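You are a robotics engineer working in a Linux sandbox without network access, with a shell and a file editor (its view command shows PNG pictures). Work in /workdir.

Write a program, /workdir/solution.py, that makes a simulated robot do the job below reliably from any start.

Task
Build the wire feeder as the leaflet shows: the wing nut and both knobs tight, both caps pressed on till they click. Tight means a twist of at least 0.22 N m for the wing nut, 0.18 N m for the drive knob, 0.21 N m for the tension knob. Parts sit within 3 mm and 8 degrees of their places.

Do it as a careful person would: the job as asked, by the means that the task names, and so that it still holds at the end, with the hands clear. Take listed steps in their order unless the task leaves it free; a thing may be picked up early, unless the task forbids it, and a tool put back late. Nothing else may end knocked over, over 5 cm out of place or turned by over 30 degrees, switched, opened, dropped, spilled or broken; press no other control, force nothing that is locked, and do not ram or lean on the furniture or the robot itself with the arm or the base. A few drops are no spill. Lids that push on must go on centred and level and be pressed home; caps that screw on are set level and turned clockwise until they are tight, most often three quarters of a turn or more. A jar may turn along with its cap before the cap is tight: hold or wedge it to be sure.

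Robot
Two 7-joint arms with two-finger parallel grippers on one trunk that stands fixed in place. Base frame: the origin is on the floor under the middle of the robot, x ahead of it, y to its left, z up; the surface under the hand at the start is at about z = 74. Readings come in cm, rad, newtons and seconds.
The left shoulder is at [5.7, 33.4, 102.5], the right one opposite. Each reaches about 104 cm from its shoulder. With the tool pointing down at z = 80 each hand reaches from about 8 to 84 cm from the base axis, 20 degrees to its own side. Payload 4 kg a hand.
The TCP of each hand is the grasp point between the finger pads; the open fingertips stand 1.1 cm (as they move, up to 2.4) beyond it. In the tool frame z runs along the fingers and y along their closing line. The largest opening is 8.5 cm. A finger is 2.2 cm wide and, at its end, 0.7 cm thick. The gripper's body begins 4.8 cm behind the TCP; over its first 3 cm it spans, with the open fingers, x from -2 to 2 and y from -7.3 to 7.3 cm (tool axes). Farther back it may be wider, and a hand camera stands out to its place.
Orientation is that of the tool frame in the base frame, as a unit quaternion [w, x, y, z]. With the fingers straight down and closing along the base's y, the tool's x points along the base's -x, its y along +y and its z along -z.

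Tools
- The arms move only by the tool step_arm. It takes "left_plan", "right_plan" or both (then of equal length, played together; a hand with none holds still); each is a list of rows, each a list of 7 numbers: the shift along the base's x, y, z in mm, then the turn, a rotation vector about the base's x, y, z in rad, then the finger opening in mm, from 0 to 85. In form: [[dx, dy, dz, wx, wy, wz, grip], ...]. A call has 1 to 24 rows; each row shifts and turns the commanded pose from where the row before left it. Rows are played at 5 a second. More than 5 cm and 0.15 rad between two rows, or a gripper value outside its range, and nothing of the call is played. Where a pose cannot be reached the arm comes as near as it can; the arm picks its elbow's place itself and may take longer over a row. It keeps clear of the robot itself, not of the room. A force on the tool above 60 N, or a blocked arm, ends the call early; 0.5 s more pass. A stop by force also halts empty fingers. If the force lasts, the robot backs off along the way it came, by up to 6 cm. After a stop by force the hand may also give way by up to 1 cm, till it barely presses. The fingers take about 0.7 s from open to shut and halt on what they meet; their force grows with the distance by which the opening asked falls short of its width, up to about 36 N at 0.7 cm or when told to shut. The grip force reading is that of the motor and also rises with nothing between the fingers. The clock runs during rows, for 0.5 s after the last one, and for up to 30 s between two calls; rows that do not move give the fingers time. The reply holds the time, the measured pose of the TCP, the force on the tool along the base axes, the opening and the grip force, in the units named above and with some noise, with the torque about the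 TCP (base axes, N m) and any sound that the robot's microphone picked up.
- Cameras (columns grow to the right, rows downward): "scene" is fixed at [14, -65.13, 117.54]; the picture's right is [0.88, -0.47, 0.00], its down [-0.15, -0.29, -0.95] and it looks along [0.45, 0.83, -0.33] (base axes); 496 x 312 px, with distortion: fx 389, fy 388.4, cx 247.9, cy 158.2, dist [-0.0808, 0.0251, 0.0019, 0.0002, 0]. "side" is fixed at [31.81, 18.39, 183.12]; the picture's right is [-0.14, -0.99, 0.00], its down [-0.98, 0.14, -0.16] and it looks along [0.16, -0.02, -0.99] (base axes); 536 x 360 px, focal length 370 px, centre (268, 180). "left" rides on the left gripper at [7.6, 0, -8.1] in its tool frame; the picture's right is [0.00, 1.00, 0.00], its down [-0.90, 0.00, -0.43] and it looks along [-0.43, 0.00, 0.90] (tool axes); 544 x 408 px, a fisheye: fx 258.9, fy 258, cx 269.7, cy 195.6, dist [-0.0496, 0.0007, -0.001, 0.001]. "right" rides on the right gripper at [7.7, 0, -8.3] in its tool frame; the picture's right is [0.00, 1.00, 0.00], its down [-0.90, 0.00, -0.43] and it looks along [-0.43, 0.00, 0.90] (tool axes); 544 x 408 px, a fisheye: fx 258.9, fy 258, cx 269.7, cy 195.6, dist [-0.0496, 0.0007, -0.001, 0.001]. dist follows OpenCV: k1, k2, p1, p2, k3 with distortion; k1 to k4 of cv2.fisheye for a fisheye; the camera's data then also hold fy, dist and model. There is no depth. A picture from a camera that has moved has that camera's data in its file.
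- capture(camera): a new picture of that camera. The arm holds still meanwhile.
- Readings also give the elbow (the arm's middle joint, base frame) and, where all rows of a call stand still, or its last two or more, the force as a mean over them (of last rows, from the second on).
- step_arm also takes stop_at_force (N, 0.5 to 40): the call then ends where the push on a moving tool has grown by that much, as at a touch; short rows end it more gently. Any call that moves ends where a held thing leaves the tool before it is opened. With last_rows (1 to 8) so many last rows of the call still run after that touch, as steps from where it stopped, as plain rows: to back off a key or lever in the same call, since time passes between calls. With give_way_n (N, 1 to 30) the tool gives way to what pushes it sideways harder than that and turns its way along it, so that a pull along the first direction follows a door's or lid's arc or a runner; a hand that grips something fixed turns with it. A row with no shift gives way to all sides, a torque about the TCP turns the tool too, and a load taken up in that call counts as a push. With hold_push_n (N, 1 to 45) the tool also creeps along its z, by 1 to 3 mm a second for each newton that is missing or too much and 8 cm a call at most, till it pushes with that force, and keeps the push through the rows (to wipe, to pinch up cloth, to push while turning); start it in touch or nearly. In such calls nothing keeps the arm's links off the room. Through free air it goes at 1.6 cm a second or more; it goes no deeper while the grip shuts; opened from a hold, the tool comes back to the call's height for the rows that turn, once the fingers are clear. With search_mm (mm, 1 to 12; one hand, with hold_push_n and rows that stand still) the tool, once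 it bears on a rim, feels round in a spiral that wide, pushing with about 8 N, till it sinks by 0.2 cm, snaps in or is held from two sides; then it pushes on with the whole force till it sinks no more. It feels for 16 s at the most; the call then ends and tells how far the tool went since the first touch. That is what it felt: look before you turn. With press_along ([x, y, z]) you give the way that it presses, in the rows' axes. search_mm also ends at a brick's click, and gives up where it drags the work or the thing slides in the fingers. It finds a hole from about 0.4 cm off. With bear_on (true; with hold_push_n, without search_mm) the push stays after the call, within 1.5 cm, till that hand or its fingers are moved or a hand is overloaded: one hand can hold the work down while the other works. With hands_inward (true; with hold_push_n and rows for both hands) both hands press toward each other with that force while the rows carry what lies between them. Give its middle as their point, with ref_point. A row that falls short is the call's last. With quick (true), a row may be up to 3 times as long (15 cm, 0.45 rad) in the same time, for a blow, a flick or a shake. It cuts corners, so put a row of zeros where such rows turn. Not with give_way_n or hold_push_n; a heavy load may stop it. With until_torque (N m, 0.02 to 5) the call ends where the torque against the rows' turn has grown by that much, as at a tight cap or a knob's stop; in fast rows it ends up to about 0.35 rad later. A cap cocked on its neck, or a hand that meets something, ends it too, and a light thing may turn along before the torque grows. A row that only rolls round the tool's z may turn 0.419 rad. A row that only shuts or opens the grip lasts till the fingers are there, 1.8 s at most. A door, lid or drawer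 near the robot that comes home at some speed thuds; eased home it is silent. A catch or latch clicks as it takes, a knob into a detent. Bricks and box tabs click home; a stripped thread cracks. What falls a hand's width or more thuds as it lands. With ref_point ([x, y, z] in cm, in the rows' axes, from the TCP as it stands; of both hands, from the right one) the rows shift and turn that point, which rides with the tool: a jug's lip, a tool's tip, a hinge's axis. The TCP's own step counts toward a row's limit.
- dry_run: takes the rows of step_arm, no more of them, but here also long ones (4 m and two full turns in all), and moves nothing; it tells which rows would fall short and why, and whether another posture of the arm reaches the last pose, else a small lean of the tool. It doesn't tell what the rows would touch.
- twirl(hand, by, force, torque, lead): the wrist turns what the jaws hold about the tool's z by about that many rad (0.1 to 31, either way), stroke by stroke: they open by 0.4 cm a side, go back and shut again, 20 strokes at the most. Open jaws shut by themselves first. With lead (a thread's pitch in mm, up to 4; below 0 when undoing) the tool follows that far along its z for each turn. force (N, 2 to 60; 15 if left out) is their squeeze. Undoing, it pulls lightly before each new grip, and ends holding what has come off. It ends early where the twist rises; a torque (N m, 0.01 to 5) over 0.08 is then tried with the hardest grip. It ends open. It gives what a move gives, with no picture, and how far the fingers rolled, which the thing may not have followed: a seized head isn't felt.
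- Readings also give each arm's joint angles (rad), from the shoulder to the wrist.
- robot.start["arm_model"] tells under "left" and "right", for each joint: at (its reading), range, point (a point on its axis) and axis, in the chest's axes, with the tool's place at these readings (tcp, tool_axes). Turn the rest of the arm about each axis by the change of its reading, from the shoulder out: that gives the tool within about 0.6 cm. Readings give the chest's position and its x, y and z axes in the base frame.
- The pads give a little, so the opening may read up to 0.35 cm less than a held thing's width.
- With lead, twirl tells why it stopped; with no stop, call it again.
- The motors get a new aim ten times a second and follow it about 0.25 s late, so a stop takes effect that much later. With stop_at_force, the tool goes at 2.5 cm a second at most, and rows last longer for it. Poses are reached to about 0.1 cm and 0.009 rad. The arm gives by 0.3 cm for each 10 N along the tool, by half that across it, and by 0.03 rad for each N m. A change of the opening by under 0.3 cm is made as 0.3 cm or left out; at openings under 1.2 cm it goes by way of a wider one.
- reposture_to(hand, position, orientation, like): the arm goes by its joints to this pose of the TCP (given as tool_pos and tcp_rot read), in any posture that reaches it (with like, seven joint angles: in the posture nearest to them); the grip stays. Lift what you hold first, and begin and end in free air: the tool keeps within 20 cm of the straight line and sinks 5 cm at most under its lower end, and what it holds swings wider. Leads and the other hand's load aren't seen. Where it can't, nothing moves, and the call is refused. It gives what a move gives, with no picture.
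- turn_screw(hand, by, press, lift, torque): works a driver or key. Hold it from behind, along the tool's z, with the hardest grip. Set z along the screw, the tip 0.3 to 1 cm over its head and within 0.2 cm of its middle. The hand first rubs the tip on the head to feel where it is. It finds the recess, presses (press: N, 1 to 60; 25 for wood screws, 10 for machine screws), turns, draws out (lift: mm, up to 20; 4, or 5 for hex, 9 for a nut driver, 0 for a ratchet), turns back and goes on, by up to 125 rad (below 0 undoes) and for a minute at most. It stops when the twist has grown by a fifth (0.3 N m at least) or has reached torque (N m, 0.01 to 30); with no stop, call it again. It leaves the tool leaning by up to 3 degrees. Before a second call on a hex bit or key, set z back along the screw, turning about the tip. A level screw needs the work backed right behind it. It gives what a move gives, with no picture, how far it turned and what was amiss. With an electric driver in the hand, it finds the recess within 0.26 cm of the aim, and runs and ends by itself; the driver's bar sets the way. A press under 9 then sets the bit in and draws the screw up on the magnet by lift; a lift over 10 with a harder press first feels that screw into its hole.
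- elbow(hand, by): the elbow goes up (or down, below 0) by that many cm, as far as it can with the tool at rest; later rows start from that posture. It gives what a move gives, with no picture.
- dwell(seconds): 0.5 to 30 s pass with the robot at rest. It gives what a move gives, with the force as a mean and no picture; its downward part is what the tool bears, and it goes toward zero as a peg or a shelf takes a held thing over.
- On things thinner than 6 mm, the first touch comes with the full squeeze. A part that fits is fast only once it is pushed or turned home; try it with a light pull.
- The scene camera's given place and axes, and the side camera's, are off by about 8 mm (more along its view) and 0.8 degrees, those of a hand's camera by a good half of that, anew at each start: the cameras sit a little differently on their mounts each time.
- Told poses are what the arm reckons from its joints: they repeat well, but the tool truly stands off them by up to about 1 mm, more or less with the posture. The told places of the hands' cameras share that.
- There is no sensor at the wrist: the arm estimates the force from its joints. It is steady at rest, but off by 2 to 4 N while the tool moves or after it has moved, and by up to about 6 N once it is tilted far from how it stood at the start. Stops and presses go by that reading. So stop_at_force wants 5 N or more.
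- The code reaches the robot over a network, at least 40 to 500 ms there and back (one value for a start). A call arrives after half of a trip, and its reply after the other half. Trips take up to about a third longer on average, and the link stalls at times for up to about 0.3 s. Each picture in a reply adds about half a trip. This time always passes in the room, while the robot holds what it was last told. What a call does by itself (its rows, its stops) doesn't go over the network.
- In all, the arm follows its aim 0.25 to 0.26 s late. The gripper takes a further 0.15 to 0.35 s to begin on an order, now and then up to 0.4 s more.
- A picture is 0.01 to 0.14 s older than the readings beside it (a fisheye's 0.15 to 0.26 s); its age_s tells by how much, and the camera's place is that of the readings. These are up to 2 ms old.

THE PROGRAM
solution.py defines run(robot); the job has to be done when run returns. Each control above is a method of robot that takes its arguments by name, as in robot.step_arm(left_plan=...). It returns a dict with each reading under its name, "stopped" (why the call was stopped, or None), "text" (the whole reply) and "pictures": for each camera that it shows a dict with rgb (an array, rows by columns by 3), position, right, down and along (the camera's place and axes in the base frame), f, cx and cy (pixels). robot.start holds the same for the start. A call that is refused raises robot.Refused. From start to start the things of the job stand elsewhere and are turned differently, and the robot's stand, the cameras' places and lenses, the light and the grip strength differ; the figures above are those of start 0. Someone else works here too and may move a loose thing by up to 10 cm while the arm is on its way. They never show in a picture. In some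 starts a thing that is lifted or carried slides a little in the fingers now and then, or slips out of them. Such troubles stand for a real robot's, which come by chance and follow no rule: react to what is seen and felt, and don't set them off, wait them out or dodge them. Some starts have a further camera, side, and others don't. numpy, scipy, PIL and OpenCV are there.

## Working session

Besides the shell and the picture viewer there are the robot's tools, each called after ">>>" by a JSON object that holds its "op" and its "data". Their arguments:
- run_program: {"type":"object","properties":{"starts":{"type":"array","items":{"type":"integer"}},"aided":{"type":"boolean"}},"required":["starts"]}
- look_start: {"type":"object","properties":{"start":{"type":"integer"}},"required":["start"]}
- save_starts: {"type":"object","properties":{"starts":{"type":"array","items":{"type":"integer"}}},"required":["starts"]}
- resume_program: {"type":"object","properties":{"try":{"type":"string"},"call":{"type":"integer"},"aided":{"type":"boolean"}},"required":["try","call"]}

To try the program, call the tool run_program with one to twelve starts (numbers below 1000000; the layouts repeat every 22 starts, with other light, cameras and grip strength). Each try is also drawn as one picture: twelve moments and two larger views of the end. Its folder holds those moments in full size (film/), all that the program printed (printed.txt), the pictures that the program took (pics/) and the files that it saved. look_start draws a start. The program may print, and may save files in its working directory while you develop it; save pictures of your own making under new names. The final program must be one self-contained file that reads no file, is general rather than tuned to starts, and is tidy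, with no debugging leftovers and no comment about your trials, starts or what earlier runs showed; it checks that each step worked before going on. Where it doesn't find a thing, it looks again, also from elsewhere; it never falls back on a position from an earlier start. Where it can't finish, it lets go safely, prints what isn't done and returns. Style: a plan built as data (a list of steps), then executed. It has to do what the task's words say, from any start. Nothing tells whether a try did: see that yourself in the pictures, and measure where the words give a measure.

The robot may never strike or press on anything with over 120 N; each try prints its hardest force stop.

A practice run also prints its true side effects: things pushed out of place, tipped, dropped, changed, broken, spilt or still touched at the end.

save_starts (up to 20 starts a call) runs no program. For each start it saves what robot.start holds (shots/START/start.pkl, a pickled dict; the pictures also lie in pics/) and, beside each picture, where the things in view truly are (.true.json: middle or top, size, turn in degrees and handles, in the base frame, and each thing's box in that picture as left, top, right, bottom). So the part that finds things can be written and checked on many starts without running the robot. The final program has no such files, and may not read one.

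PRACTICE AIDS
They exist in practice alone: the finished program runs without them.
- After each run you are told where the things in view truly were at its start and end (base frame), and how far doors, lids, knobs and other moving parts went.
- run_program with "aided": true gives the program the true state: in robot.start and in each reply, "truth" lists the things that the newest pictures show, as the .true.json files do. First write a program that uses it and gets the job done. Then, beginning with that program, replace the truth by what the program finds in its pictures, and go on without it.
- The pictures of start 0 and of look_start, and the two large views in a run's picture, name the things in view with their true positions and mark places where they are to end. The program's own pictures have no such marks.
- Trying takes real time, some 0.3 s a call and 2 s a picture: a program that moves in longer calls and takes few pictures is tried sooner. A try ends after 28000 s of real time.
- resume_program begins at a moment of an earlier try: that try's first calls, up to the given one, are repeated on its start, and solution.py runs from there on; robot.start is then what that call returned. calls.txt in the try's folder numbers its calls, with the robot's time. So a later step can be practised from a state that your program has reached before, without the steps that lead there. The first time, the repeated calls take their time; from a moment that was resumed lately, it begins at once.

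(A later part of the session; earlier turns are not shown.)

View /workdir/pics/sheet.png

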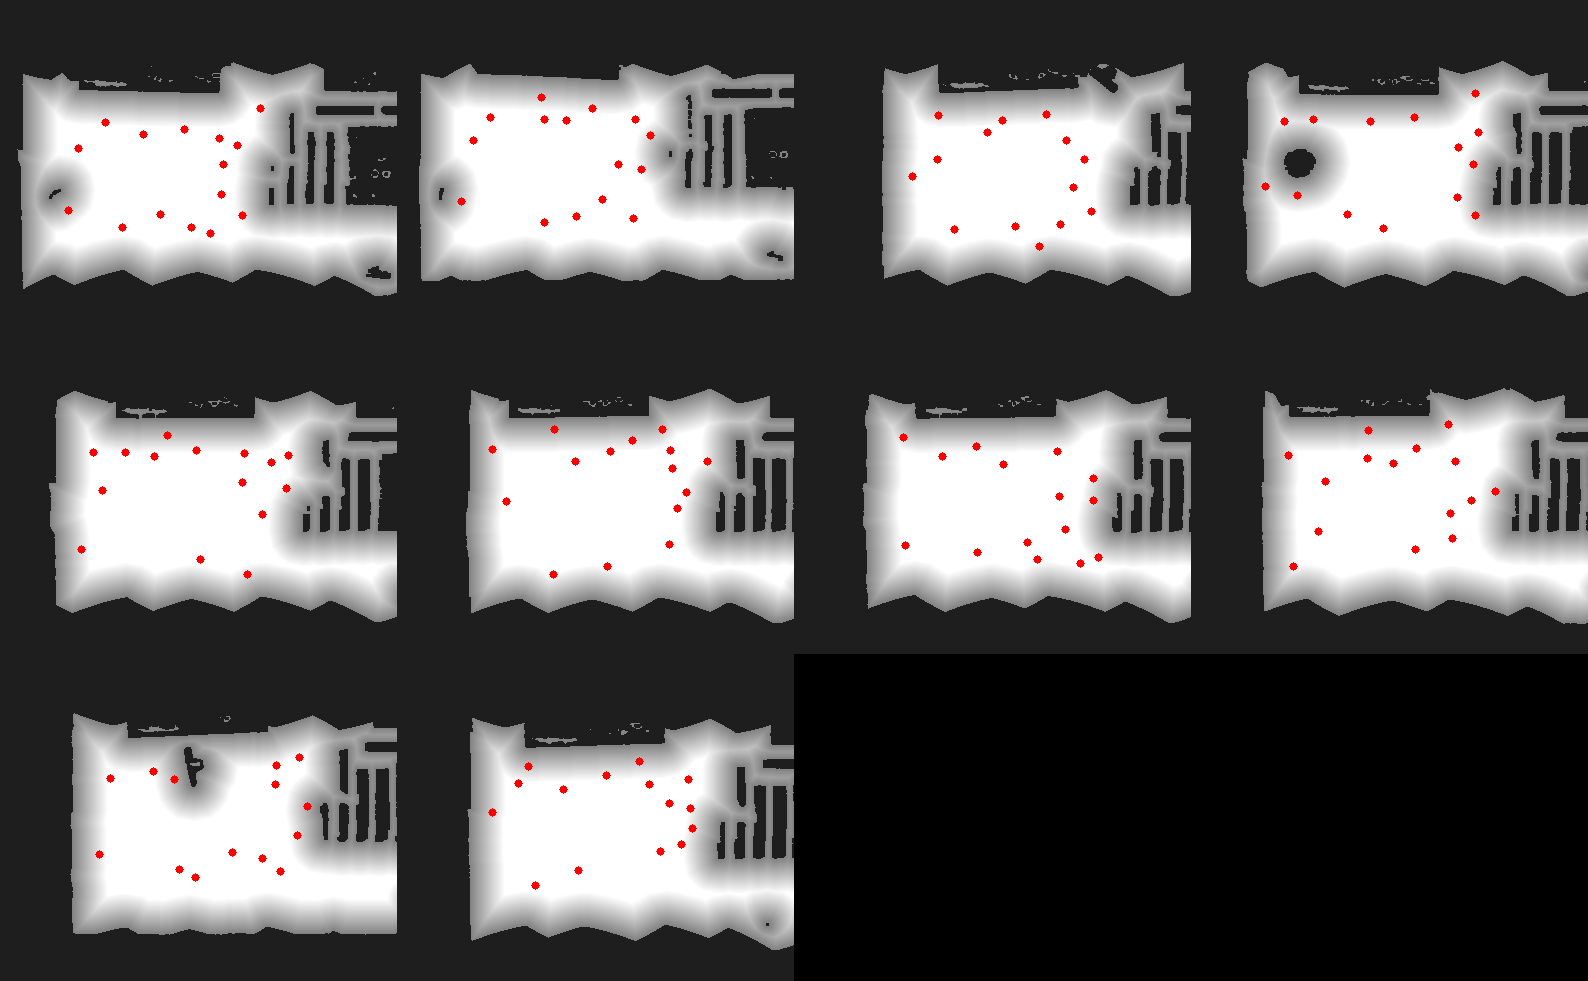

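```bash
cd /workdir; ls -la . src dev data | head -120; wc -l src/*
```

```text
.:
total 72
drwxr-xr-x  9 agent agent  4096 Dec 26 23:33 .
drwxr-xr-x 22 root  root   4096 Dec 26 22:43 ..
drwxr-xr-x  2 agent agent  4096 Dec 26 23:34 data
drwxr-xr-x  3 agent agent  4096 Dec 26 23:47 dev
-rw-r--r--  1 agent agent   561 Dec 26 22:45 dump.py
-rw-r--r--  1 agent agent 26448 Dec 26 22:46 dump.txt
drwxr-xr-x  2 agent agent  4096 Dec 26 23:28 pics
drwxr-xr-x 23 agent agent  4096 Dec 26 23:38 runs
drwxr-xr-x 22 agent agent  4096 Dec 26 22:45 shots
-rw-r--r--  1 agent agent   552 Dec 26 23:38 solution.py
drwxr-xr-x  2 agent agent  4096 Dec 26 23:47 src
drwxr-xr-x  3 agent agent  4096 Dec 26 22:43 start0

data:
total 301216
drwxr-xr-x 2 agent agent     4096 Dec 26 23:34 .
drwxr-xr-x 9 agent agent     4096 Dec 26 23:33 ..
-rw-r--r-- 1 agent agent     5053 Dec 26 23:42 cal.pkl
-rw-r--r-- 1 agent agent 30842183 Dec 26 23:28 data1.pkl
-rw-r--r-- 1 agent agent 30842195 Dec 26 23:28 data11.pkl
-rw-r--r-- 1 agent agent 30842117 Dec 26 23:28 data13.pkl
-rw-r--r-- 1 agent agent 30842265 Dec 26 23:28 data17.pkl
-rw-r--r-- 1 agent agent 30842099 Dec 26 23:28 data18.pkl
-rw-r--r-- 1 agent agent 30842251 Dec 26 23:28 data2.pkl
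-rw-r--r-- 1 agent agent 30842733 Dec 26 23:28 data3.pkl
-rw-r--r-- 1 agent agent 30842081 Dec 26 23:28 data6.pkl
-rw-r--r-- 1 agent agent 30842218 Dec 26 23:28 data7.pkl
-rw-r--r-- 1 agent agent 30842393 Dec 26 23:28 data9.pkl

dev:
total 100
drwxr-xr-x 3 agent agent 4096 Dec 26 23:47 .
drwxr-xr-x 9 agent agent 4096 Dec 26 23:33 ..
drwxr-xr-x 2 agent agent 4096 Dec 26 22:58 __pycache__
-rw-r--r-- 1 agent agent  389 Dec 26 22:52 cal0.pkl
-rw-r--r-- 1 agent agent  357 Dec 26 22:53 cal1.pkl
-rw-r--r-- 1 agent agent 3000 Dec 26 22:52 cal1.py
-rw-r--r-- 1 agent agent  761 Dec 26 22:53 cal2.py
-rw-r--r-- 1 agent agent 2353 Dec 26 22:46 cam.py
-rw-r--r-- 1 agent agent 3748 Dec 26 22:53 geo.py
-rw-r--r-- 1 agent agent  204 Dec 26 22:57 hand.py
-rw-r--r-- 1 agent agent  559 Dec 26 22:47 leaf.py
-rw-r--r-- 1 agent agent 1541 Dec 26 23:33 lib.py
-rw-r--r-- 1 agent agent 2404 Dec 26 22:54 mv.py
-rw-r--r-- 1 agent agent 3943 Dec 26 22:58 mv2.py
-rw-r--r-- 1 agent agent 1767 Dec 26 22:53 parts.py
-rw-r--r-- 1 agent agent 1831 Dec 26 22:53 pins.py
-rw-r--r-- 1 agent agent  956 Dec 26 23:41 t_cal.py
-rw-r--r-- 1 agent agent 1373 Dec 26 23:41 t_dim.py
-rw-r--r-- 1 agent agent 1636 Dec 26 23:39 t_fing.py
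-rw-r--r-- 1 agent agent 1785 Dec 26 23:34 t_match.py
-rw-r--r-- 1 agent agent 2212 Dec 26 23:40 t_plate.py
-rw-r--r-- 1 agent agent 1600 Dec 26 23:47 t_survey.py
-rw-r--r-- 1 agent agent  908 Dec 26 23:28 v1.py
-rw-r--r-- 1 agent agent 1809 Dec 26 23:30 v2.py
-rw-r--r-- 1 agent agent  580 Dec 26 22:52 v3.py

src:
total 48
drwxr-xr-x 2 agent agent  4096 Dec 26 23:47 .
drwxr-xr-x 9 agent agent  4096 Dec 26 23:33 ..
-rw-r--r-- 1 agent agent  1543 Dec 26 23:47 a_head.py
-rw-r--r-- 1 agent agent 10890 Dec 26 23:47 b_shapes.py
-rw-r--r-- 1 agent agent 14522 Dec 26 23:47 c_vision.py
-rw-r--r-- 1 agent agent  7776 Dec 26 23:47 d_bench.py
   61 src/a_head.py
  210 src/b_shapes.py
  277 src/c_vision.py
  147 src/d_bench.py
  695 total
```

```bash
cd /workdir; cat src/a_head.py src/b_shapes.py
```

```text
"""Builds the wire feeder of the leaflet from the loose parts on the table.

Lengths are in cm, forces in N, torques in N m and angles in degrees. A pose is a 4 x 4 matrix.
"""
from dataclasses import dataclass
from functools import cached_property, lru_cache

import cv2
import numpy as np
from scipy.ndimage import gaussian_filter1d
from scipy.optimize import least_squares, linear_sum_assignment
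from scipy.spatial import ConvexHull
from scipy.spatial.transform import Rotation

TABLE = 74.0          # height of the table top
PLATE = 4.8           # height of the feeder's top plate over the table


class Trouble(Exception):
    """A step did not work out as it should."""


# ---------------------------------------------------------------- poses

def shift(x=0.0, y=0.0, z=0.0):
    pose = np.eye(4)
    pose[:3, 3] = x, y, z
    return pose


def turn(x=0.0, y=0.0, z=0.0):
    """A turn by this rotation vector."""
    pose = np.eye(4)
    pose[:3, :3] = cv2.Rodrigues(np.radians([x, y, z]))[0]
    return pose


def inverse(pose):
    return np.linalg.inv(pose)


def carried(pose, points):
    return np.asarray(points) @ pose[:3, :3].T + pose[:3, 3]


def heading(pose):
    """The turn about the vertical of a pose whose y axis is level."""
    return np.degrees(np.arctan2(-pose[0, 1], pose[1, 1]))


def wrapped(angle, period=360):
    return (angle + period / 2) % period - period / 2


def length(vector):
    return np.linalg.norm(vector, axis=-1)


def unit(vector):
    return vector / (length(vector)[..., None] + 1e-12)


# ---------------------------------------------------------------- shapes

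def ring(radius, z, x=0.0, y=0.0):
    angle = np.radians(np.arange(0, 360, 12))
    return np.c_[x + radius * np.cos(angle), y + radius * np.sin(angle), np.full(len(angle), z)]


def turned(*profile, at=(0.0, 0.0)):
    """Corners of a solid of revolution; the profile lists (radius, height)."""
    return np.vstack([ring(radius, z, *at) for radius, z in profile])


def cylinder(radius, bottom, top, at=(0.0, 0.0)):
    return turned((radius, bottom), (radius, top), at=at)


def prism(outline, bottom, top):
    return np.array([(x, y, z) for z in (bottom, top) for x, y in outline], float)


def box(xs, ys, zs):
    return prism([(x, y) for x in xs for y in ys], *zs)


def square(side, z):
    return np.array([(-1, -1, 0), (1, -1, 0), (1, 1, 0), (-1, 1, 0)]) * side / 2 + (0, 0, z)


class Shape:
    """Convex solids, each given by its corners, with loops (rims of holes) drawn on their faces.

    A loop runs anticlockwise when seen from outside.
    """

    def __init__(self, solids, loops=(), spacing=0.15):
        self.solids, self.loops, self.spacing = solids, loops, spacing
        self.corners = np.vstack(solids)
        self.middle = (self.corners.min(0) + self.corners.max(0)) / 2
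        self.size = np.sort(np.ptp(self.corners, axis=0))[::-1]
        self.hulls = [ConvexHull(solid) for solid in solids]
        self.planes = [np.unique(hull.equations.round(6), axis=0) for hull in self.hulls]

    def contains(self, points):
        return np.any([(points @ p[:, :3].T + p[:, 3]).max(1) < -0.01 for p in self.planes], axis=0)

    def hides(self, points, eye, margin=-0.02):
        """Which points lie behind this shape, grown by the margin, as seen from the eye."""
        hidden = np.zeros(len(points), bool)
        for planes in self.planes:
            outside = points @ planes[:, :3].T + planes[:, 3] - margin
            rate = (eye - points) @ planes[:, :3].T + 1e-12
            crossing = -outside / rate
            enter = np.where(rate < 0, crossing, 0).max(1).clip(0)
            hidden |= enter < np.where(rate > 0, crossing, 1).min(1).clip(None, 1)
        return hidden

    def along_lines(self, lines):
        samples = []
        for a, b, *normals in lines:
            count = max(1, round(length(b - a) / self.spacing))
            samples += [(a + (b - a) * (i + 0.5) / count, unit(b - a), *normals) for i in range(count)]
        return np.array(samples).reshape(-1, 4, 3)

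    @cached_property
    def wires(self):
        """For each solid: points along its edges, with their directions and the normals of the two faces."""
        wires = []
        for hull in self.hulls:
            normals = hull.equations[:, :3]
            wires.append(self.along_lines([(*hull.points[np.delete(hull.simplices[i], k)], normals[i], normals[j])
                                           for i, others in enumerate(hull.neighbors) for k, j in enumerate(others)
                                           if i < j and normals[i] @ normals[j] < 0.9999]))
        return wires

    @cached_property
    def skins(self):
        """For each solid: its corners and points along its edges."""
        return [np.vstack([solid, wire[:, 0]]) if len(solid) < 30 else solid for solid, wire in zip(self.solids, self.wires)]

    @cached_property
    def edges(self):
        """The wires that lie on the outside and the loops, with marks for sharp edges and for loops."""
        lines = []
        for loop in self.loops:
            normal = unit(np.cross(loop[1] - loop[0], loop[2] - loop[1]))
            lines += [(a, b, normal, normal) for a, b in zip(loop, np.roll(loop, 1, 0))]
        point, along, first, second = np.vstack([*self.wires, self.along_lines(lines)]).transpose(1, 0, 2)
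        step, cosine = 0.05 * (first - second), (first * second).sum(1)
        flush = (self.contains(point + step) | self.contains(point - step)) & (cosine < 0.5)
        flush &= ~self.contains(point + 0.05 * (first + second))
        keep = ~flush & ~self.contains(point)
        return point[keep], along[keep], first[keep], second[keep], cosine[keep] < 0.75, cosine[keep] > 0.9999

    def outline(self, eye):
        """Points and directions of the edges that show from the eye, and which of them belong to loops."""
        point, along, first, second, sharp, looped = self.edges
        sight = eye - point
        facing = (sight * first).sum(1) > 0, (sight * second).sum(1) > 0
        shown = np.flatnonzero(np.where(sharp | looped, facing[0] | facing[1], facing[0] != facing[1]))
        shown = shown[~self.hides(point[shown], eye)]
        return point[shown], along[shown], looped[shown]


@dataclass(eq=False)
class Part:
    """A part in its own frame: z runs up its bore from the face that it rests on."""
    name: str
    shape: Shape
    tint: tuple           # its colour: logarithms of red over green and of blue over green
    width: float          # between the fingers, which close along its y
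    tip: float            # height of the fingertips over its underside
    period: float = 0     # it looks the same after this turn about z; 0 if it is round
    holds: tuple = (0,)   # places along its x where it may be gripped, the best first


def washer_shape(radius, height, bore, *more):
    loops = [ring(r, height) for r in (bore, *more)] + [ring(r, 0)[::-1] for r in (bore, *more)]
    return Shape([cylinder(radius, 0, height)], loops)


def knob_shape(stem, head, neck, height, bore):
    return Shape([cylinder(stem, 0, neck), cylinder(head, neck, height)], [ring(bore, height), ring(bore, 0)[::-1]])


def cap_shape(radius, height, bore):
    dome = turned((radius, 0), (radius, height - 0.35), (0.85 * radius, height - 0.17), (0.5 * radius, height - 0.04),
                  (0.1, height))
    return Shape([dome], [ring(bore, 0)[::-1]])


def guide_shape(*spout):
    """A block with a round spout; its profile lists (radius, x)."""
    tube = carried(shift(z=1.6) @ turn(y=90), turned(*spout))
    return Shape([box((-1.1, 1.1), (-0.8, 0.8), (0, 2.6)), tube], [square(0.85, 0)[::-1]])


def wing_nut_shape():
    wing = prism([(0.7, 0.1), (0.8, 0.1), (1.8, 1.05), (1.8, 1.8), (1.6, 2.0), (1.3, 2.0), (0.7, 1.1)], -0.15, 0.15)
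    wings = [carried(turn(z=angle) @ turn(x=90), wing) for angle in (90, -90)]
    return Shape([cylinder(0.8, 0, 1.1), *wings])


def arm_shape():
    """The origin lies in the hole for the stud; the hole for the pivot pin lies along -x."""
    bar = prism([(-9.8, -0.8), (-9.5, -1.1), (0.8, -1.1), (1.1, -0.8), (1.1, 0.8), (0.8, 1.1), (-9.5, 1.1),
                 (-9.8, 0.8)], 0, 1)
    tab = prism([(-6.7, -1.1), (-5.5, -3.8), (-4.9, -4.3), (-4.1, -4.3), (-3.5, -3.8), (-2.3, -1.1)], 0, 1)
    return Shape([bar, tab, cylinder(0.5, 1, 3, at=(-4.5, -3.3))], [ring(0.44, 1), ring(0.44, 1, x=-8.7)], 0.25)


DISC = Part('brake disc', washer_shape(2.2, 1.0, 0.85), (0.34, -0.33), 4.4, 0.15)
SPOOL = Part('spool', Shape([cylinder(5, 0, 0.4), cylinder(4.4, 0.4, 4), cylinder(5, 4, 4.4), cylinder(1.7, 4.4, 5.8)],
                            [ring(4.2, 4.4), ring(2.2, 4.4), ring(0.85, 5.8)], 0.4), (0.04, -0.04), 3.4, 4.65)
WASHER = Part('spool washer', washer_shape(1.8, 1.0, 0.48), (-0.57, -0.43), 3.6, 0.15)
SPRING = Part('brake spring', washer_shape(0.86, 2.0, 0.67), (0.05, -0.08), 1.75, 0.5)
WING_NUT = Part('wing nut', wing_nut_shape(), (0.03, -0.06), 3.6, 0.8, 180)
INLET = Part('inlet guide', guide_shape((0.3, -1.1), (0.75, -2.5)), (0.02, -0.07), 1.6, 1.3, 360)
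OUTLET = Part('outlet guide', guide_shape((0.5, 1.1), (0.5, 2.1), (0.25, 2.9)), (0.2, -0.7), 1.6, 1.3, 360)
SPACER = Part('shaft spacer', washer_shape(1.1, 1.0, 0.66), (-0.19, 0.34), 2.2, 0.15)
ROLL = Part('drive roll', Shape([turned((1.48, 0), (1.48, 1.1), (1.42, 1.2))], [square(0.85, 1.2), square(0.85, 0)[::-1]], 0.1),
            (0.0, 0.0), 3.0, 0.15, 90)
DRIVE_KNOB = Part('drive knob', knob_shape(0.72, 1.3, 1.4, 2.8, 0.37), (0.0, 0.0), 2.6, 1.5)
ARM = Part('pressure arm', arm_shape(), (0.21, -1.0), 2.2, 0.15, 360, (-0.5, -8.5))
ROLLER = Part('pressure roller', washer_shape(1.45, 1.2, 0.57, 1.19), (0.3, -0.08), 2.9, 0.2)
PIVOT_CAP = Part('pivot cap', cap_shape(1.0, 1.55, 0.4), (-0.05, 0.05), 2.0, 0.2)
ROLLER_CAP = Part('roller cap', cap_shape(0.85, 1.4, 0.5), (-0.74, 0.0), 1.7, 0.2)
TENSION_KNOB = Part('tension knob', knob_shape(0.85, 1.6, 1.55, 3.0, 0.45), (0.9, -0.09), 3.2, 1.6)
PARTS = (DISC, SPOOL, WASHER, SPRING, WING_NUT, INLET, OUTLET, SPACER, ROLL, DRIVE_KNOB, ARM, ROLLER, PIVOT_CAP,
         ROLLER_CAP, TENSION_KNOB)

# The feeder's frame: the origin is in the middle of its top plate, and the wire runs along x.
SPINDLE, INLET_PEG, OUTLET_PEG = (-7.5, 0), (2.8, 0), (11.2, 0)
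SHAFT, PIVOT_PIN, ROLLER_PIN, STUD = (7.0, -1.55), (2.8, 4.85), (7.0, 1.55), (11.5, 4.85)
TOP_PLATE = Shape([box((-13.78, 13.78), (-6.97, 6.97), (-0.01, 0))], spacing=0.7)
PINS = Shape([cylinder(0.77, 0, 6.7, SPINDLE), cylinder(0.39, 6.7, 11.2, SPINDLE), cylinder(0.6, 0, 1, SHAFT),
              cylinder(0.4, 1, 3.3, SHAFT), cylinder(0.4, 0, 1.9, PIVOT_PIN), cylinder(0.38, 0, 2.4, STUD),
              box((2.4, 3.2), (-0.4, 0.4), (0, 0.85)), box((10.8, 11.6), (-0.4, 0.4), (0, 0.85))], spacing=0.3)
HOUSING = Shape([box((-14, 14), (-7.2, 7.2), (-PLATE, 0))], spacing=1.0)


def fingertip(opening):
    """How far the fingertips stand beyond the TCP; they swing on links as they open."""
    return np.sqrt(5.71 ** 2 - (opening / 2 - 0.55) ** 2) - 3.25


@lru_cache(maxsize=None)
def finger_shape(opening):
    """Both fingers with their links, in the tool frame."""
    inner, tip = opening / 2, fingertip(opening)
    pad = np.vstack([box((-1.1, 1.1), (inner, inner + 0.75), (tip - 1, tip)),
                     box((-1.1, 1.1), (inner, inner + 1.4), (tip - 3.8, tip - 1))])
    link = np.vstack([box((-1.4, 1.4), (inner, inner + 2.3), (tip - 4.6, tip - 3.8)),
                      box((-1.9, 1.9), (1, min(7.3, inner + 4.6)), (-7.5, -5.8))])
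    return Shape([solid * (1, side, 1) for solid in (pad, link) for side in (1, -1)], spacing=0.4)


def pad_edges(opening):
    """Points and directions of those edges of the finger pads that stand out in a hand's picture."""
    inner, tip = opening / 2, fingertip(opening)
    path = np.array([(-1, inner, tip - 3.2), (-1, inner, tip), (1, inner, tip), (1, inner + 0.75, tip)])
    samples = [((a + (b - a) * part) * (1, side, 1), unit(b - a) * (1, side, 1))
               for side in (1, -1) for a, b in zip(path, path[1:]) for part in np.linspace(0.25, 0.75, 6)]
    return np.array(samples).transpose(1, 0, 2)


PALM = Shape([box((-2, 2), (-4.3, 4.3), (-10, -4.8))])
HAND = Shape([*PALM.solids, box((-4, 4), (-4, 4), (-31, -10)), box((-5.6, -2), (-3, 3), (-11.8, -8.2)),
              box((2, 9.6), (-1.6, 1.6), (-11.5, -7.5)), box((2, 7.6), (-4.5, 4.5), (-16, -13.8))], spacing=1.0)
```

```bash
cd /workdir; cat src/c_vision.py src/d_bench.py
```

```text
# ---------------------------------------------------------------- vision

WOOD_TINT = np.array([0.18, -0.31])     # the table is the colour reference in every picture
FINGER_ROW = 225                        # the gripper fills the picture below this row
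SLIDE, LIFT, SPIN, LEAN = (0, 1), (2,), (5,), (3, 4)     # freedoms of a fit


def nudge(change):
    return shift(*change[:3]) @ turn(*change[3:])


def nudged(pose, change, pivot):
    """The pose, moved by a shift and a turn (base axes) about the pivot."""
    return shift(*pivot) @ nudge(change) @ shift(*-pivot) @ pose


class View:
    """A picture of a hand's fisheye camera, with the tool's pose and opening at that moment."""

    def __init__(self, picture, tool, opening, mount):
        self.rgb, self.tool, self.opening = np.asarray(picture['rgb']), tool, opening
        self.focal, self.centre = np.array([picture['f'], picture['fy']]), np.array([picture['cx'], picture['cy']])
        self.dist = np.array(picture['dist'], float)
        axes = np.transpose([picture[key] for key in ('right', 'down', 'along')])
        self.told = shift(*picture['position'])
        self.told[:3, :3] = Rotation.from_matrix(axes).as_matrix()
        self.mounted(mount)

    def mounted(self, mount):
        """Corrects the told place of the camera by how it sits on its mount."""
        self.camera = self.told @ nudge(mount)
        self.eye = self.camera[:3, 3]
        return self

    def project(self, points):
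        local = (np.asarray(points) - self.eye) @ self.camera[:3, :3]
        radius = length(local[..., :2]) + 1e-12
        angle = np.arctan2(radius, local[..., 2])
        bent = angle * np.polyval([*self.dist[::-1], 1], angle ** 2)
        return local[..., :2] * (bent / radius)[..., None] * self.focal + self.centre

    def back_project(self, pixel, z):
        flat = cv2.fisheye.undistortPoints(((pixel - self.centre) / self.focal)[None, None], np.eye(3), self.dist)
        ray = self.camera[:3, :3] @ [*flat[0, 0], 1]
        return self.eye + ray * (z - self.eye[2]) / min(ray[2], -0.01)

    def scale(self, point):
        """Pixels to a centimetre."""
        return self.focal[0] / length(point - self.eye)

    def in_frame(self, pixels, last_row=400):
        row = pixels[..., 1]
        return (length(pixels - self.centre) < 0.98 * self.focal[0]) & (row > 3) & (row < last_row)

    @staticmethod
    def sample(image, pixels):
        pixels = pixels.astype(np.float32)
        return cv2.remap(image, pixels[..., 0], pixels[..., 1], cv2.INTER_LINEAR)

    @cached_property
    def tones(self):
        """For each pixel: its tint, and its brightness over the table's, as logarithms."""
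        smooth = cv2.GaussianBlur(self.rgb.astype(np.float32), (0, 0), 0.8)
        red, green, blue = np.log(smooth + 6).transpose(2, 0, 1)
        tones = np.dstack([red - green, blue - green, green])
        wood = (length(tones[..., :2] - WOOD_TINT) < 0.2) & (green > 3.8) & (smooth[..., 0] < 245)
        if wood.sum() > 500:
            tones -= np.median(tones[wood], axis=0) - (*WOOD_TINT, 0)
        glaring = (smooth[..., 0] > 245) & (smooth[..., 2] < 238) & (tones[..., 1] < -0.08)
        tones[glaring, 0] = tones[glaring, 0].clip(WOOD_TINT[0])
        glaring &= smooth[..., 1] > 245
        tones[glaring, 1] = tones[glaring, 1].clip(None, WOOD_TINT[1])
        return tones

    @cached_property
    def things(self):
        """1 where the picture shows something other than bare table."""
        differs = length((self.tones[..., :2] - WOOD_TINT) / (0.09, 0.14)) > 1
        return cv2.morphologyEx(differs.astype(np.uint8), cv2.MORPH_OPEN, np.ones((2, 2)))

    @cached_property
    def slopes(self):
        smooth = cv2.GaussianBlur(np.log(self.rgb.astype(np.float32) + 30), (0, 0), 0.7)
        mixed = np.dstack([smooth.mean(2), 1.5 * (smooth[..., 0] - smooth[..., 1]), 1.5 * (smooth[..., 2] - smooth[..., 1])])
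        return [cv2.Sobel(mixed, cv2.CV_32F, *order, scale=1 / 8) for order in ((1, 0), (0, 1))]

    @cached_property
    def light(self):
        return (self.rgb.astype(np.float32) / 255) ** 2.2

    def pixels_and_normals(self, pose, point, along):
        pixel = self.project(carried(pose, point))
        return pixel, unit(self.project(carried(pose, point + 0.01 * along)) - pixel)[:, ::-1] * (1, -1)

    def edges_of(self, shape, pose, others=()):
        """The shape's edge points that show, with their pixels, their normals in the picture and their loop marks."""
        point, along, looped = shape.outline(carried(inverse(pose), self.eye))
        pixel, normal = self.pixels_and_normals(pose, point, along)
        point, shown = carried(pose, point), self.in_frame(pixel)
        for other, place in [(finger_shape(round(self.opening, 1)), self.tool), (PALM, self.tool), *others]:
            back = inverse(place)
            shown &= ~other.hides(carried(back, point), carried(back, self.eye), 0.1)
        return point[shown], pixel[shown], normal[shown], looped[shown]

    def edge_strength(self, pixel, normal, offsets=np.zeros((1, 2))):
        """How clearly, from 0 to 1, each of these edge points shows in the picture at each offset."""
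        dx, dy = (self.sample(slope, pixel + offsets[:, None]) for slope in self.slopes)
        nx, ny = normal[:, :1], normal[:, 1:]
        across = (length(dx * nx + dy * ny) - length(dy * nx - dx * ny)).clip(0)
        return across / (across + 0.035)

    def nearest_edges(self, pixel, normal, reach):
        """Where the picture's edges cross these normals, and which ones were found."""
        steps = np.arange(-reach - 1.5, reach + 1.51, 0.25)
        line = pixel[:, None] + normal[:, None] * steps[:, None]
        tangent = normal[:, None, ::-1] * (1, -1)
        profile = sum(self.sample(self.light, line + side * tangent) for side in (-0.7, 0, 0.7)) / 3
        slope = length(gaussian_filter1d(profile, 2.5, axis=1, order=1)) * 4
        left, middle, right = slope[:, 5:-7], slope[:, 6:-6], slope[:, 7:-5]
        peaks = (middle >= left) & (middle > right)
        best = (peaks * middle / (1 + (steps[6:-6] / reach) ** 2)).argmax(1)
        left, middle, right, found = (a[np.arange(len(pixel)), best] for a in (left, middle, right, peaks))
        offset = steps[6:-6][best] + 0.125 * ((left - right) / (left - 2 * middle + right - 1e-9)).clip(-1, 1)
        return pixel + normal * offset[:, None], found & (middle > 0.03 * profile.mean((1, 2)) + 0.002)

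    def fit(self, shape, pose, freedoms, others=(), reaches=(3, 2, 1.5, 1.5), stiffness=0.3):
        """Moves the shape by these freedoms till its edges lie on the picture's."""
        basis = np.eye(6)[list(freedoms)] * (1, 1, 1, 20, 20, 20)
        start, total = pose, np.zeros(len(basis))
        pivot = carried(pose, shape.middle)
        for reach in reaches:
            point, pixel, normal, _ = self.edges_of(shape, pose, others)
            if len(point) < 8:
                break
            target, found = self.nearest_edges(pixel, normal, reach)
            error = ((target - pixel) * normal).sum(1)
            moved = [self.project(carried(nudged(np.eye(4), 0.01 * row, pivot), point)) for row in basis]
            rates = np.transpose([((m - pixel) * normal).sum(1) / 0.01 for m in moved])
            step = np.zeros(len(basis))
            for _ in range(6):
                weight = found / (1 + ((error - rates @ step) / (0.3 * reach)) ** 2)
                step = np.linalg.solve(rates.T * weight @ rates + stiffness * np.eye(len(basis)),
                                       rates.T * weight @ error - stiffness * total)
            total += step
            pose = nudged(start, total @ basis, pivot)
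        return pose

    def silhouette(self, shape, pose):
        mask = np.zeros(self.rgb.shape[:2], np.uint8)
        for skin in shape.skins:
            hull = cv2.convexHull((self.project(carried(pose, skin)) * 16).astype(np.int32))
            cv2.fillConvexPoly(mask, hull, 1, shift=4)
        return mask

    def likeness(self, part, pose, others=()):
        """From 0 to 1: how well the part's edges and colour agree with the picture."""
        _, pixel, normal, looped = self.edges_of(part.shape, pose, others)
        inside = self.silhouette(part.shape, pose)
        for other, place in [(finger_shape(round(self.opening, 1)), self.tool), *others]:
            inside &= 1 - self.silhouette(other, place)
        inside = cv2.erode(inside, np.ones((3, 3))) > 0
        if len(pixel) < 8 or inside.sum() < 8:
            return 0.0
        strength = self.edge_strength(pixel, normal)[0]
        clarity = np.sqrt(strength.mean() * strength[looped if looped.sum() > 8 else slice(None)].mean())
        return clarity * tint_match(part, self.tones[inside][:, :2].mean(0))

    def stands_out(self, part, pose):
        """From 0 to 1: how well the part fills a patch of something that has bare table round it."""
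        inside = self.silhouette(part.shape, pose)
        if not inside.any():
            return 0.0
        gap = cv2.distanceTransform(1 - inside, cv2.DIST_L2, 3)
        around = (gap > 1.5) & (gap < 2.5 + 0.4 * self.scale(pose[:3, 3]))
        return self.things[inside > 0].mean() * (1 - self.things[around].mean())

    def search(self, shape, poses, radius, others=(), keep=3):
        """Slides the shape over the picture from each pose; gives the likeliest poses."""
        results = []
        for pose in poses:
            _, pixel, normal, _ = self.edges_of(shape, pose, others)
            if len(pixel) < 8:
                continue
            middle = carried(pose, shape.middle)
            reach = radius * self.scale(middle)
            steps = np.linspace(-reach, reach, 2 * min(10, int(reach / 1.2) + 1) + 1)
            offsets = np.dstack(np.meshgrid(steps, steps)).reshape(-1, 2)
            every = len(pixel) // 60 + 1
            strength = self.edge_strength(pixel[::every], normal[::every], offsets).mean(1)
            moved = self.back_project(self.project(middle) + offsets[strength.argmax()], middle[2])
            results.append((strength.max(), shift(*moved - middle) @ pose))
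        return [pose for _, pose in sorted(results, key=lambda result: -result[0])[:keep]]

    def score(self, part, pose):
        return self.likeness(part, pose) * self.stands_out(part, pose)

    def best_fit(self, part, poses, radius):
        """The best score and pose for a loose part within the radius of one of these poses."""
        spins = part.period or poses[0][2, 2] < 0.99
        fits = [self.fit(part.shape, pose, SLIDE + SPIN if spins else SLIDE)
                for pose in self.search(part.shape, poses, radius)]
        return best_of((self.score(part, pose), pose) for pose in fits)

    def match(self, part, spot, attitudes, radius=1.0):
        """The best score and pose for the part lying on the table near the spot, turned any way."""
        results = []
        for attitude in attitudes:
            period = part.period if abs(attitude[2, 2]) > 0.99 else 360
            poses = [turn(z=yaw) @ attitude for yaw in np.arange(0, period or 1, min(15, 80 / part.shape.size[0]))]
            poses = [shift(*spot[:2] - carried(pose, part.shape.middle)[:2], TABLE) @ pose for pose in poses]
            results.append(self.best_fit(part, poses, radius))
        return best_of(results)

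    def blobs(self):
        """Place, area and tint of each patch that is small enough to be a part."""
        closed = cv2.morphologyEx(self.things, cv2.MORPH_CLOSE, np.ones((3, 3)))
        contours, tree = cv2.findContours(closed, cv2.RETR_CCOMP, cv2.CHAIN_APPROX_NONE)
        for contour, links in zip(contours, tree[0]):
            moments = cv2.moments(contour)
            if links[3] >= 0 or moments['m00'] < 30 or not self.in_frame(contour[:, 0], 300).all():
                continue
            spot = self.back_project(np.array([moments['m10'], moments['m01']]) / moments['m00'], TABLE + 1)
            area = moments['m00'] / self.scale(spot) ** 2
            if 1 < area < 130:
                inside = cv2.drawContours(np.zeros_like(closed), [contour], 0, 1, -1) & self.things
                yield spot, area, self.tones[inside > 0][:, :2].mean(0)


def best_of(results):
    return max(results, key=lambda result: result[0], default=(0.0, None))


def tint_match(part, tint):
    """From 0 to 1: whether this tint may be the part's, which glare can pale."""
    own = np.array(part.tint)
    strength = np.clip(tint @ own / (own @ own + 1e-6), 0.55, 1.25)
    return float(np.exp(-(length(tint - strength * own) / (0.2 + 0.1 * length(own))) ** 4))


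def resting(part, pitch=0.0, roll=0.0):
    """The part, tipped over by these angles and set on a surface at height 0."""
    pose = turn(y=pitch) @ turn(x=roll)
    return shift(z=-carried(pose, part.shape.corners)[:, 2].min()) @ pose


def calibrate(views, feeder):
    """Finds how the camera sits on its mount, and the feeder's pose, from the top plate and the finger pads."""
    values = np.zeros(10)
    spread = np.array([0.3, 0.3, 0.4, 0.3, 0.3, 0.3, 1, 1, 0.02, 2])

    def placed(values):
        return feeder @ shift(*values[6:9]) @ turn(z=values[9])

    def errors(values):
        pose = placed(values)
        misses = np.concatenate([
            ((view.mounted(values[:6]).project(carried(pose if on_plate else view.tool, point)) - target) * normal).sum(1)
            for view, on_plate, point, target, normal in matches]) / (0.3 * reach)
        return np.r_[np.sign(misses) * np.sqrt(np.log1p(misses ** 2)), values / spread]

    for stage, reach in enumerate((14, 8, 4, 3, 2, 1.5)):
        matches, pose = [], placed(values)
        for view in views:
            view.mounted(values[:6])
            point, pixel, normal, _ = view.edges_of(TOP_PLATE, pose, [(PINS, pose)])
            seen = [(True, carried(inverse(pose), point), pixel, normal, reach)]
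            if stage > 2:
                point, along = pad_edges(view.opening)
                seen.append((False, point, *view.pixels_and_normals(view.tool, point, along), 1.5 * reach))
            for on_plate, point, pixel, normal, within in seen:
                if len(point):
                    target, found = view.nearest_edges(pixel, normal, within)
                    matches.append((view, on_plate, point[found], target[found], normal[found]))
        values = least_squares(errors, values, x_scale=spread, ftol=1e-4).x
    return values[:6], placed(values), np.median(np.abs(errors(values)))


# ---------------------------------------------------------------- the bench

CELL = 0.3            # of the map of the table
SURE = 0.3            # the least score at which a part counts as seen


def attitudes(part):
    """The ways in which the part is looked for."""
    return [resting(part), resting(part, -90)] if part is WING_NUT else [resting(part)]


def middle_of(part, pose):
    return carried(pose, part.shape.middle)


class Bench:
    """What is known of the table: the feeder, the loose and the fitted parts, and where it is bare."""

    def __init__(self):
        x, y = np.meshgrid(np.arange(12, 110, CELL), np.arange(-70, 70, CELL), indexing='ij')
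        self.cells = np.dstack([x, y, np.full_like(x, TABLE)])
        self.bare = np.zeros(x.shape, bool)
        self.gap = np.zeros(x.shape, np.float32)     # distance to what is neither bare nor known; below 0 within it
        self.feeder = None
        self.loose, self.fitted = {}, {}

    def cell_of(self, points):
        return (points[..., 1::-1] - self.cells[0, 0, 1::-1]) / CELL

    def assembly(self, feeder):
        """Shapes and poses of the pins and the fitted parts, with the feeder at this pose."""
        return [(PINS, feeder)] + [(part.shape, feeder @ seat) for part, seat in self.fitted.items()]

    def bodies(self):
        loose = [(part.shape, pose) for part, pose in self.loose.items()]
        return [(HOUSING, self.feeder), *self.assembly(self.feeder), *loose]

    def find_feeder(self, views):
        """The rough pose of the top plate, which may be off by half a turn; None if it does not show."""
        votes = np.zeros(self.bare.shape)
        for view in views:
            pixel = view.project(self.cells + (0, 0, PLATE))
            tones = view.sample(view.tones, pixel)
            pale = (length(tones[..., :2]) < 0.17) & (tones[..., 2] > -0.25)
            votes += view.in_frame(pixel, FINGER_ROW) * np.where(pale, 1, -1)
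        plate = cv2.morphologyEx((votes > 0).astype(np.uint8), cv2.MORPH_OPEN, np.ones((7, 7)))
        found = []
        for contour in cv2.findContours(plate, cv2.RETR_EXTERNAL, cv2.CHAIN_APPROX_SIMPLE)[0]:
            corners = cv2.boxPoints(cv2.minAreaRect(contour))[:, ::-1] * CELL + self.cells[0, 0, :2]
            short, long = sorted(np.diff(corners[:3], axis=0), key=length)
            pose = shift(*corners.mean(0), TABLE + PLATE) @ turn(z=np.degrees(np.arctan2(long[1], long[0])))
            found.append((4 - length([length(long), length(short)] - TOP_PLATE.size[:2]), pose))
        margin, pose = best_of(found)
        return pose if margin > 0 else None

    def map(self, views, centre=None, radius=16):
        """Notes where these views show bare table and where something unknown."""
        area = np.ones_like(self.bare) if centre is None else length(self.cells[..., :2] - centre[:2]) < radius
        cells = self.cells[area]
        seen, bare = np.zeros((2, len(cells)), bool)
        for view in views:
            known = cv2.dilate(np.max([view.silhouette(*body) for body in self.bodies()], axis=0), np.ones((7, 7)))
            pixel = view.project(cells)
            valid = view.in_frame(pixel, FINGER_ROW)
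            column, row = pixel[valid].round().astype(int).T
            seen[valid] |= known[row, column] == 0
            bare[valid] |= view.things[row, column] == 0
        self.bare[area] = bare | (self.bare[area] & ~seen)
        covered = np.zeros(self.bare.shape, np.uint8)
        for shape, pose in self.bodies():
            for solid in shape.solids:
                cv2.fillConvexPoly(covered, cv2.convexHull(self.cell_of(carried(pose, solid)).round().astype(np.int32)), 1)
        self.bare |= cv2.dilate(covered, np.ones((5, 5))) > 0
        other = cv2.morphologyEx((~self.bare).astype(np.uint8), cv2.MORPH_OPEN, np.ones((3, 3)))
        self.gap = (cv2.distanceTransform(1 - other, cv2.DIST_L2, 5) - cv2.distanceTransform(other, cv2.DIST_L2, 5)) * CELL

    def sight(self, views, parts):
        """Tells the patches in these views apart; gives the poses of those of the parts that were found."""
        patches = []
        blobs = [(view, *blob) for view in views for blob in view.blobs()]
        for blob in sorted(blobs, key=lambda blob: -blob[0].scale(blob[1])):
            near = [patch for patch in patches if length(patch[0][1] - blob[1]) < 1.2 + 0.3 * np.sqrt(patch[0][2])]
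            if near:
                near[0].append(blob)
            else:
                patches.append([blob])
        scores, poses = np.zeros((len(parts), len(patches))), {}
        for i, part in enumerate(parts):
            for j, patch in enumerate(patches):
                alike = [(view, spot) for view, spot, area, tint in patch
                         if 0.3 < area / part.shape.size[:2].prod() < 2 and tint_match(part, tint) > 0.15]
                if alike:
                    scores[i, j], poses[i, j] = self.agreed(part, alike[:3])
        scores[scores < 0.8 * SURE] = 0
        return {parts[i]: poses[i, j] for i, j in zip(*linear_sum_assignment(-scores)) if scores[i, j]}

    @staticmethod
    def agreed(part, sightings):
        """Score and pose of the part from the first view, checked in the others."""
        view, spot = sightings[0]
        score, pose = view.match(part, spot, attitudes(part), 0.8 + 0.15 * part.shape.size[0])
        if score < 0.5 * SURE or len(sightings) == 1:
            return 0.8 * score, pose
        checks = []
        for view, _ in sightings[1:]:
            again = view.fit(part.shape, pose, SLIDE, reaches=(4, 2, 1.5))
            checks.append(view.score(part, again) / (1 + (length(again[:3, 3] - pose[:3, 3]) / 0.5) ** 2))
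        return (score + np.mean(checks)) / 2, pose

    def columns(self):
        """Each known solid as an upright column: its middle, radius, side planes and top."""
        for shape, pose in self.bodies():
            for solid in shape.solids:
                points = carried(pose, solid)
                middle = points[:, :2].mean(0)
                yield middle, length(points[:, :2] - middle).max(), ConvexHull(points[:, :2]).equations, points[:, 2].max()


class Room:
    """A snapshot of the bench that tells how near points come to the things on it."""

    def __init__(self, bench):
        self.bench, self.columns = bench, list(bench.columns())

    def neighbours(self, points, within):
        """For each thing: the points' level distances from it and their heights over it."""
        cell = self.bench.cell_of(points).round().astype(int).clip(0, np.array(self.bench.gap.shape[::-1]) - 1)
        gap = self.bench.gap[cell[:, 1], cell[:, 0]]
        yield gap, points[:, 2] - TABLE - np.clip(3.5 - 2.2 * gap, 3.5, 15)      # the wider, the taller it may be
        low, high = points[:, :2].min(0) - within, points[:, :2].max(0) + within
        for middle, radius, sides, top in self.columns:
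            if (middle + radius > low).all() and (middle - radius < high).all():
                near = points[length(points[:, :2] - middle) < radius + within]
                yield (near[:, :2] @ sides[:, :2].T + sides[:, 2]).max(1), near[:, 2] - top

    def clearance(self, points, enough):
        """The least level distance to anything that is as high as the points."""
        if points[:, 2].min() < TABLE:
            return -1.0
        return min(distance[height < 0.1].min(initial=enough) for distance, height in self.neighbours(points, enough))

    def lift(self, points, margin):
        """How far the points have to rise to pass over everything with this margin."""
        lowest = min(height[distance < margin].min(initial=np.inf) for distance, height in self.neighbours(points, margin))
        return margin - min(lowest, points[:, 2].min() - TABLE)
```

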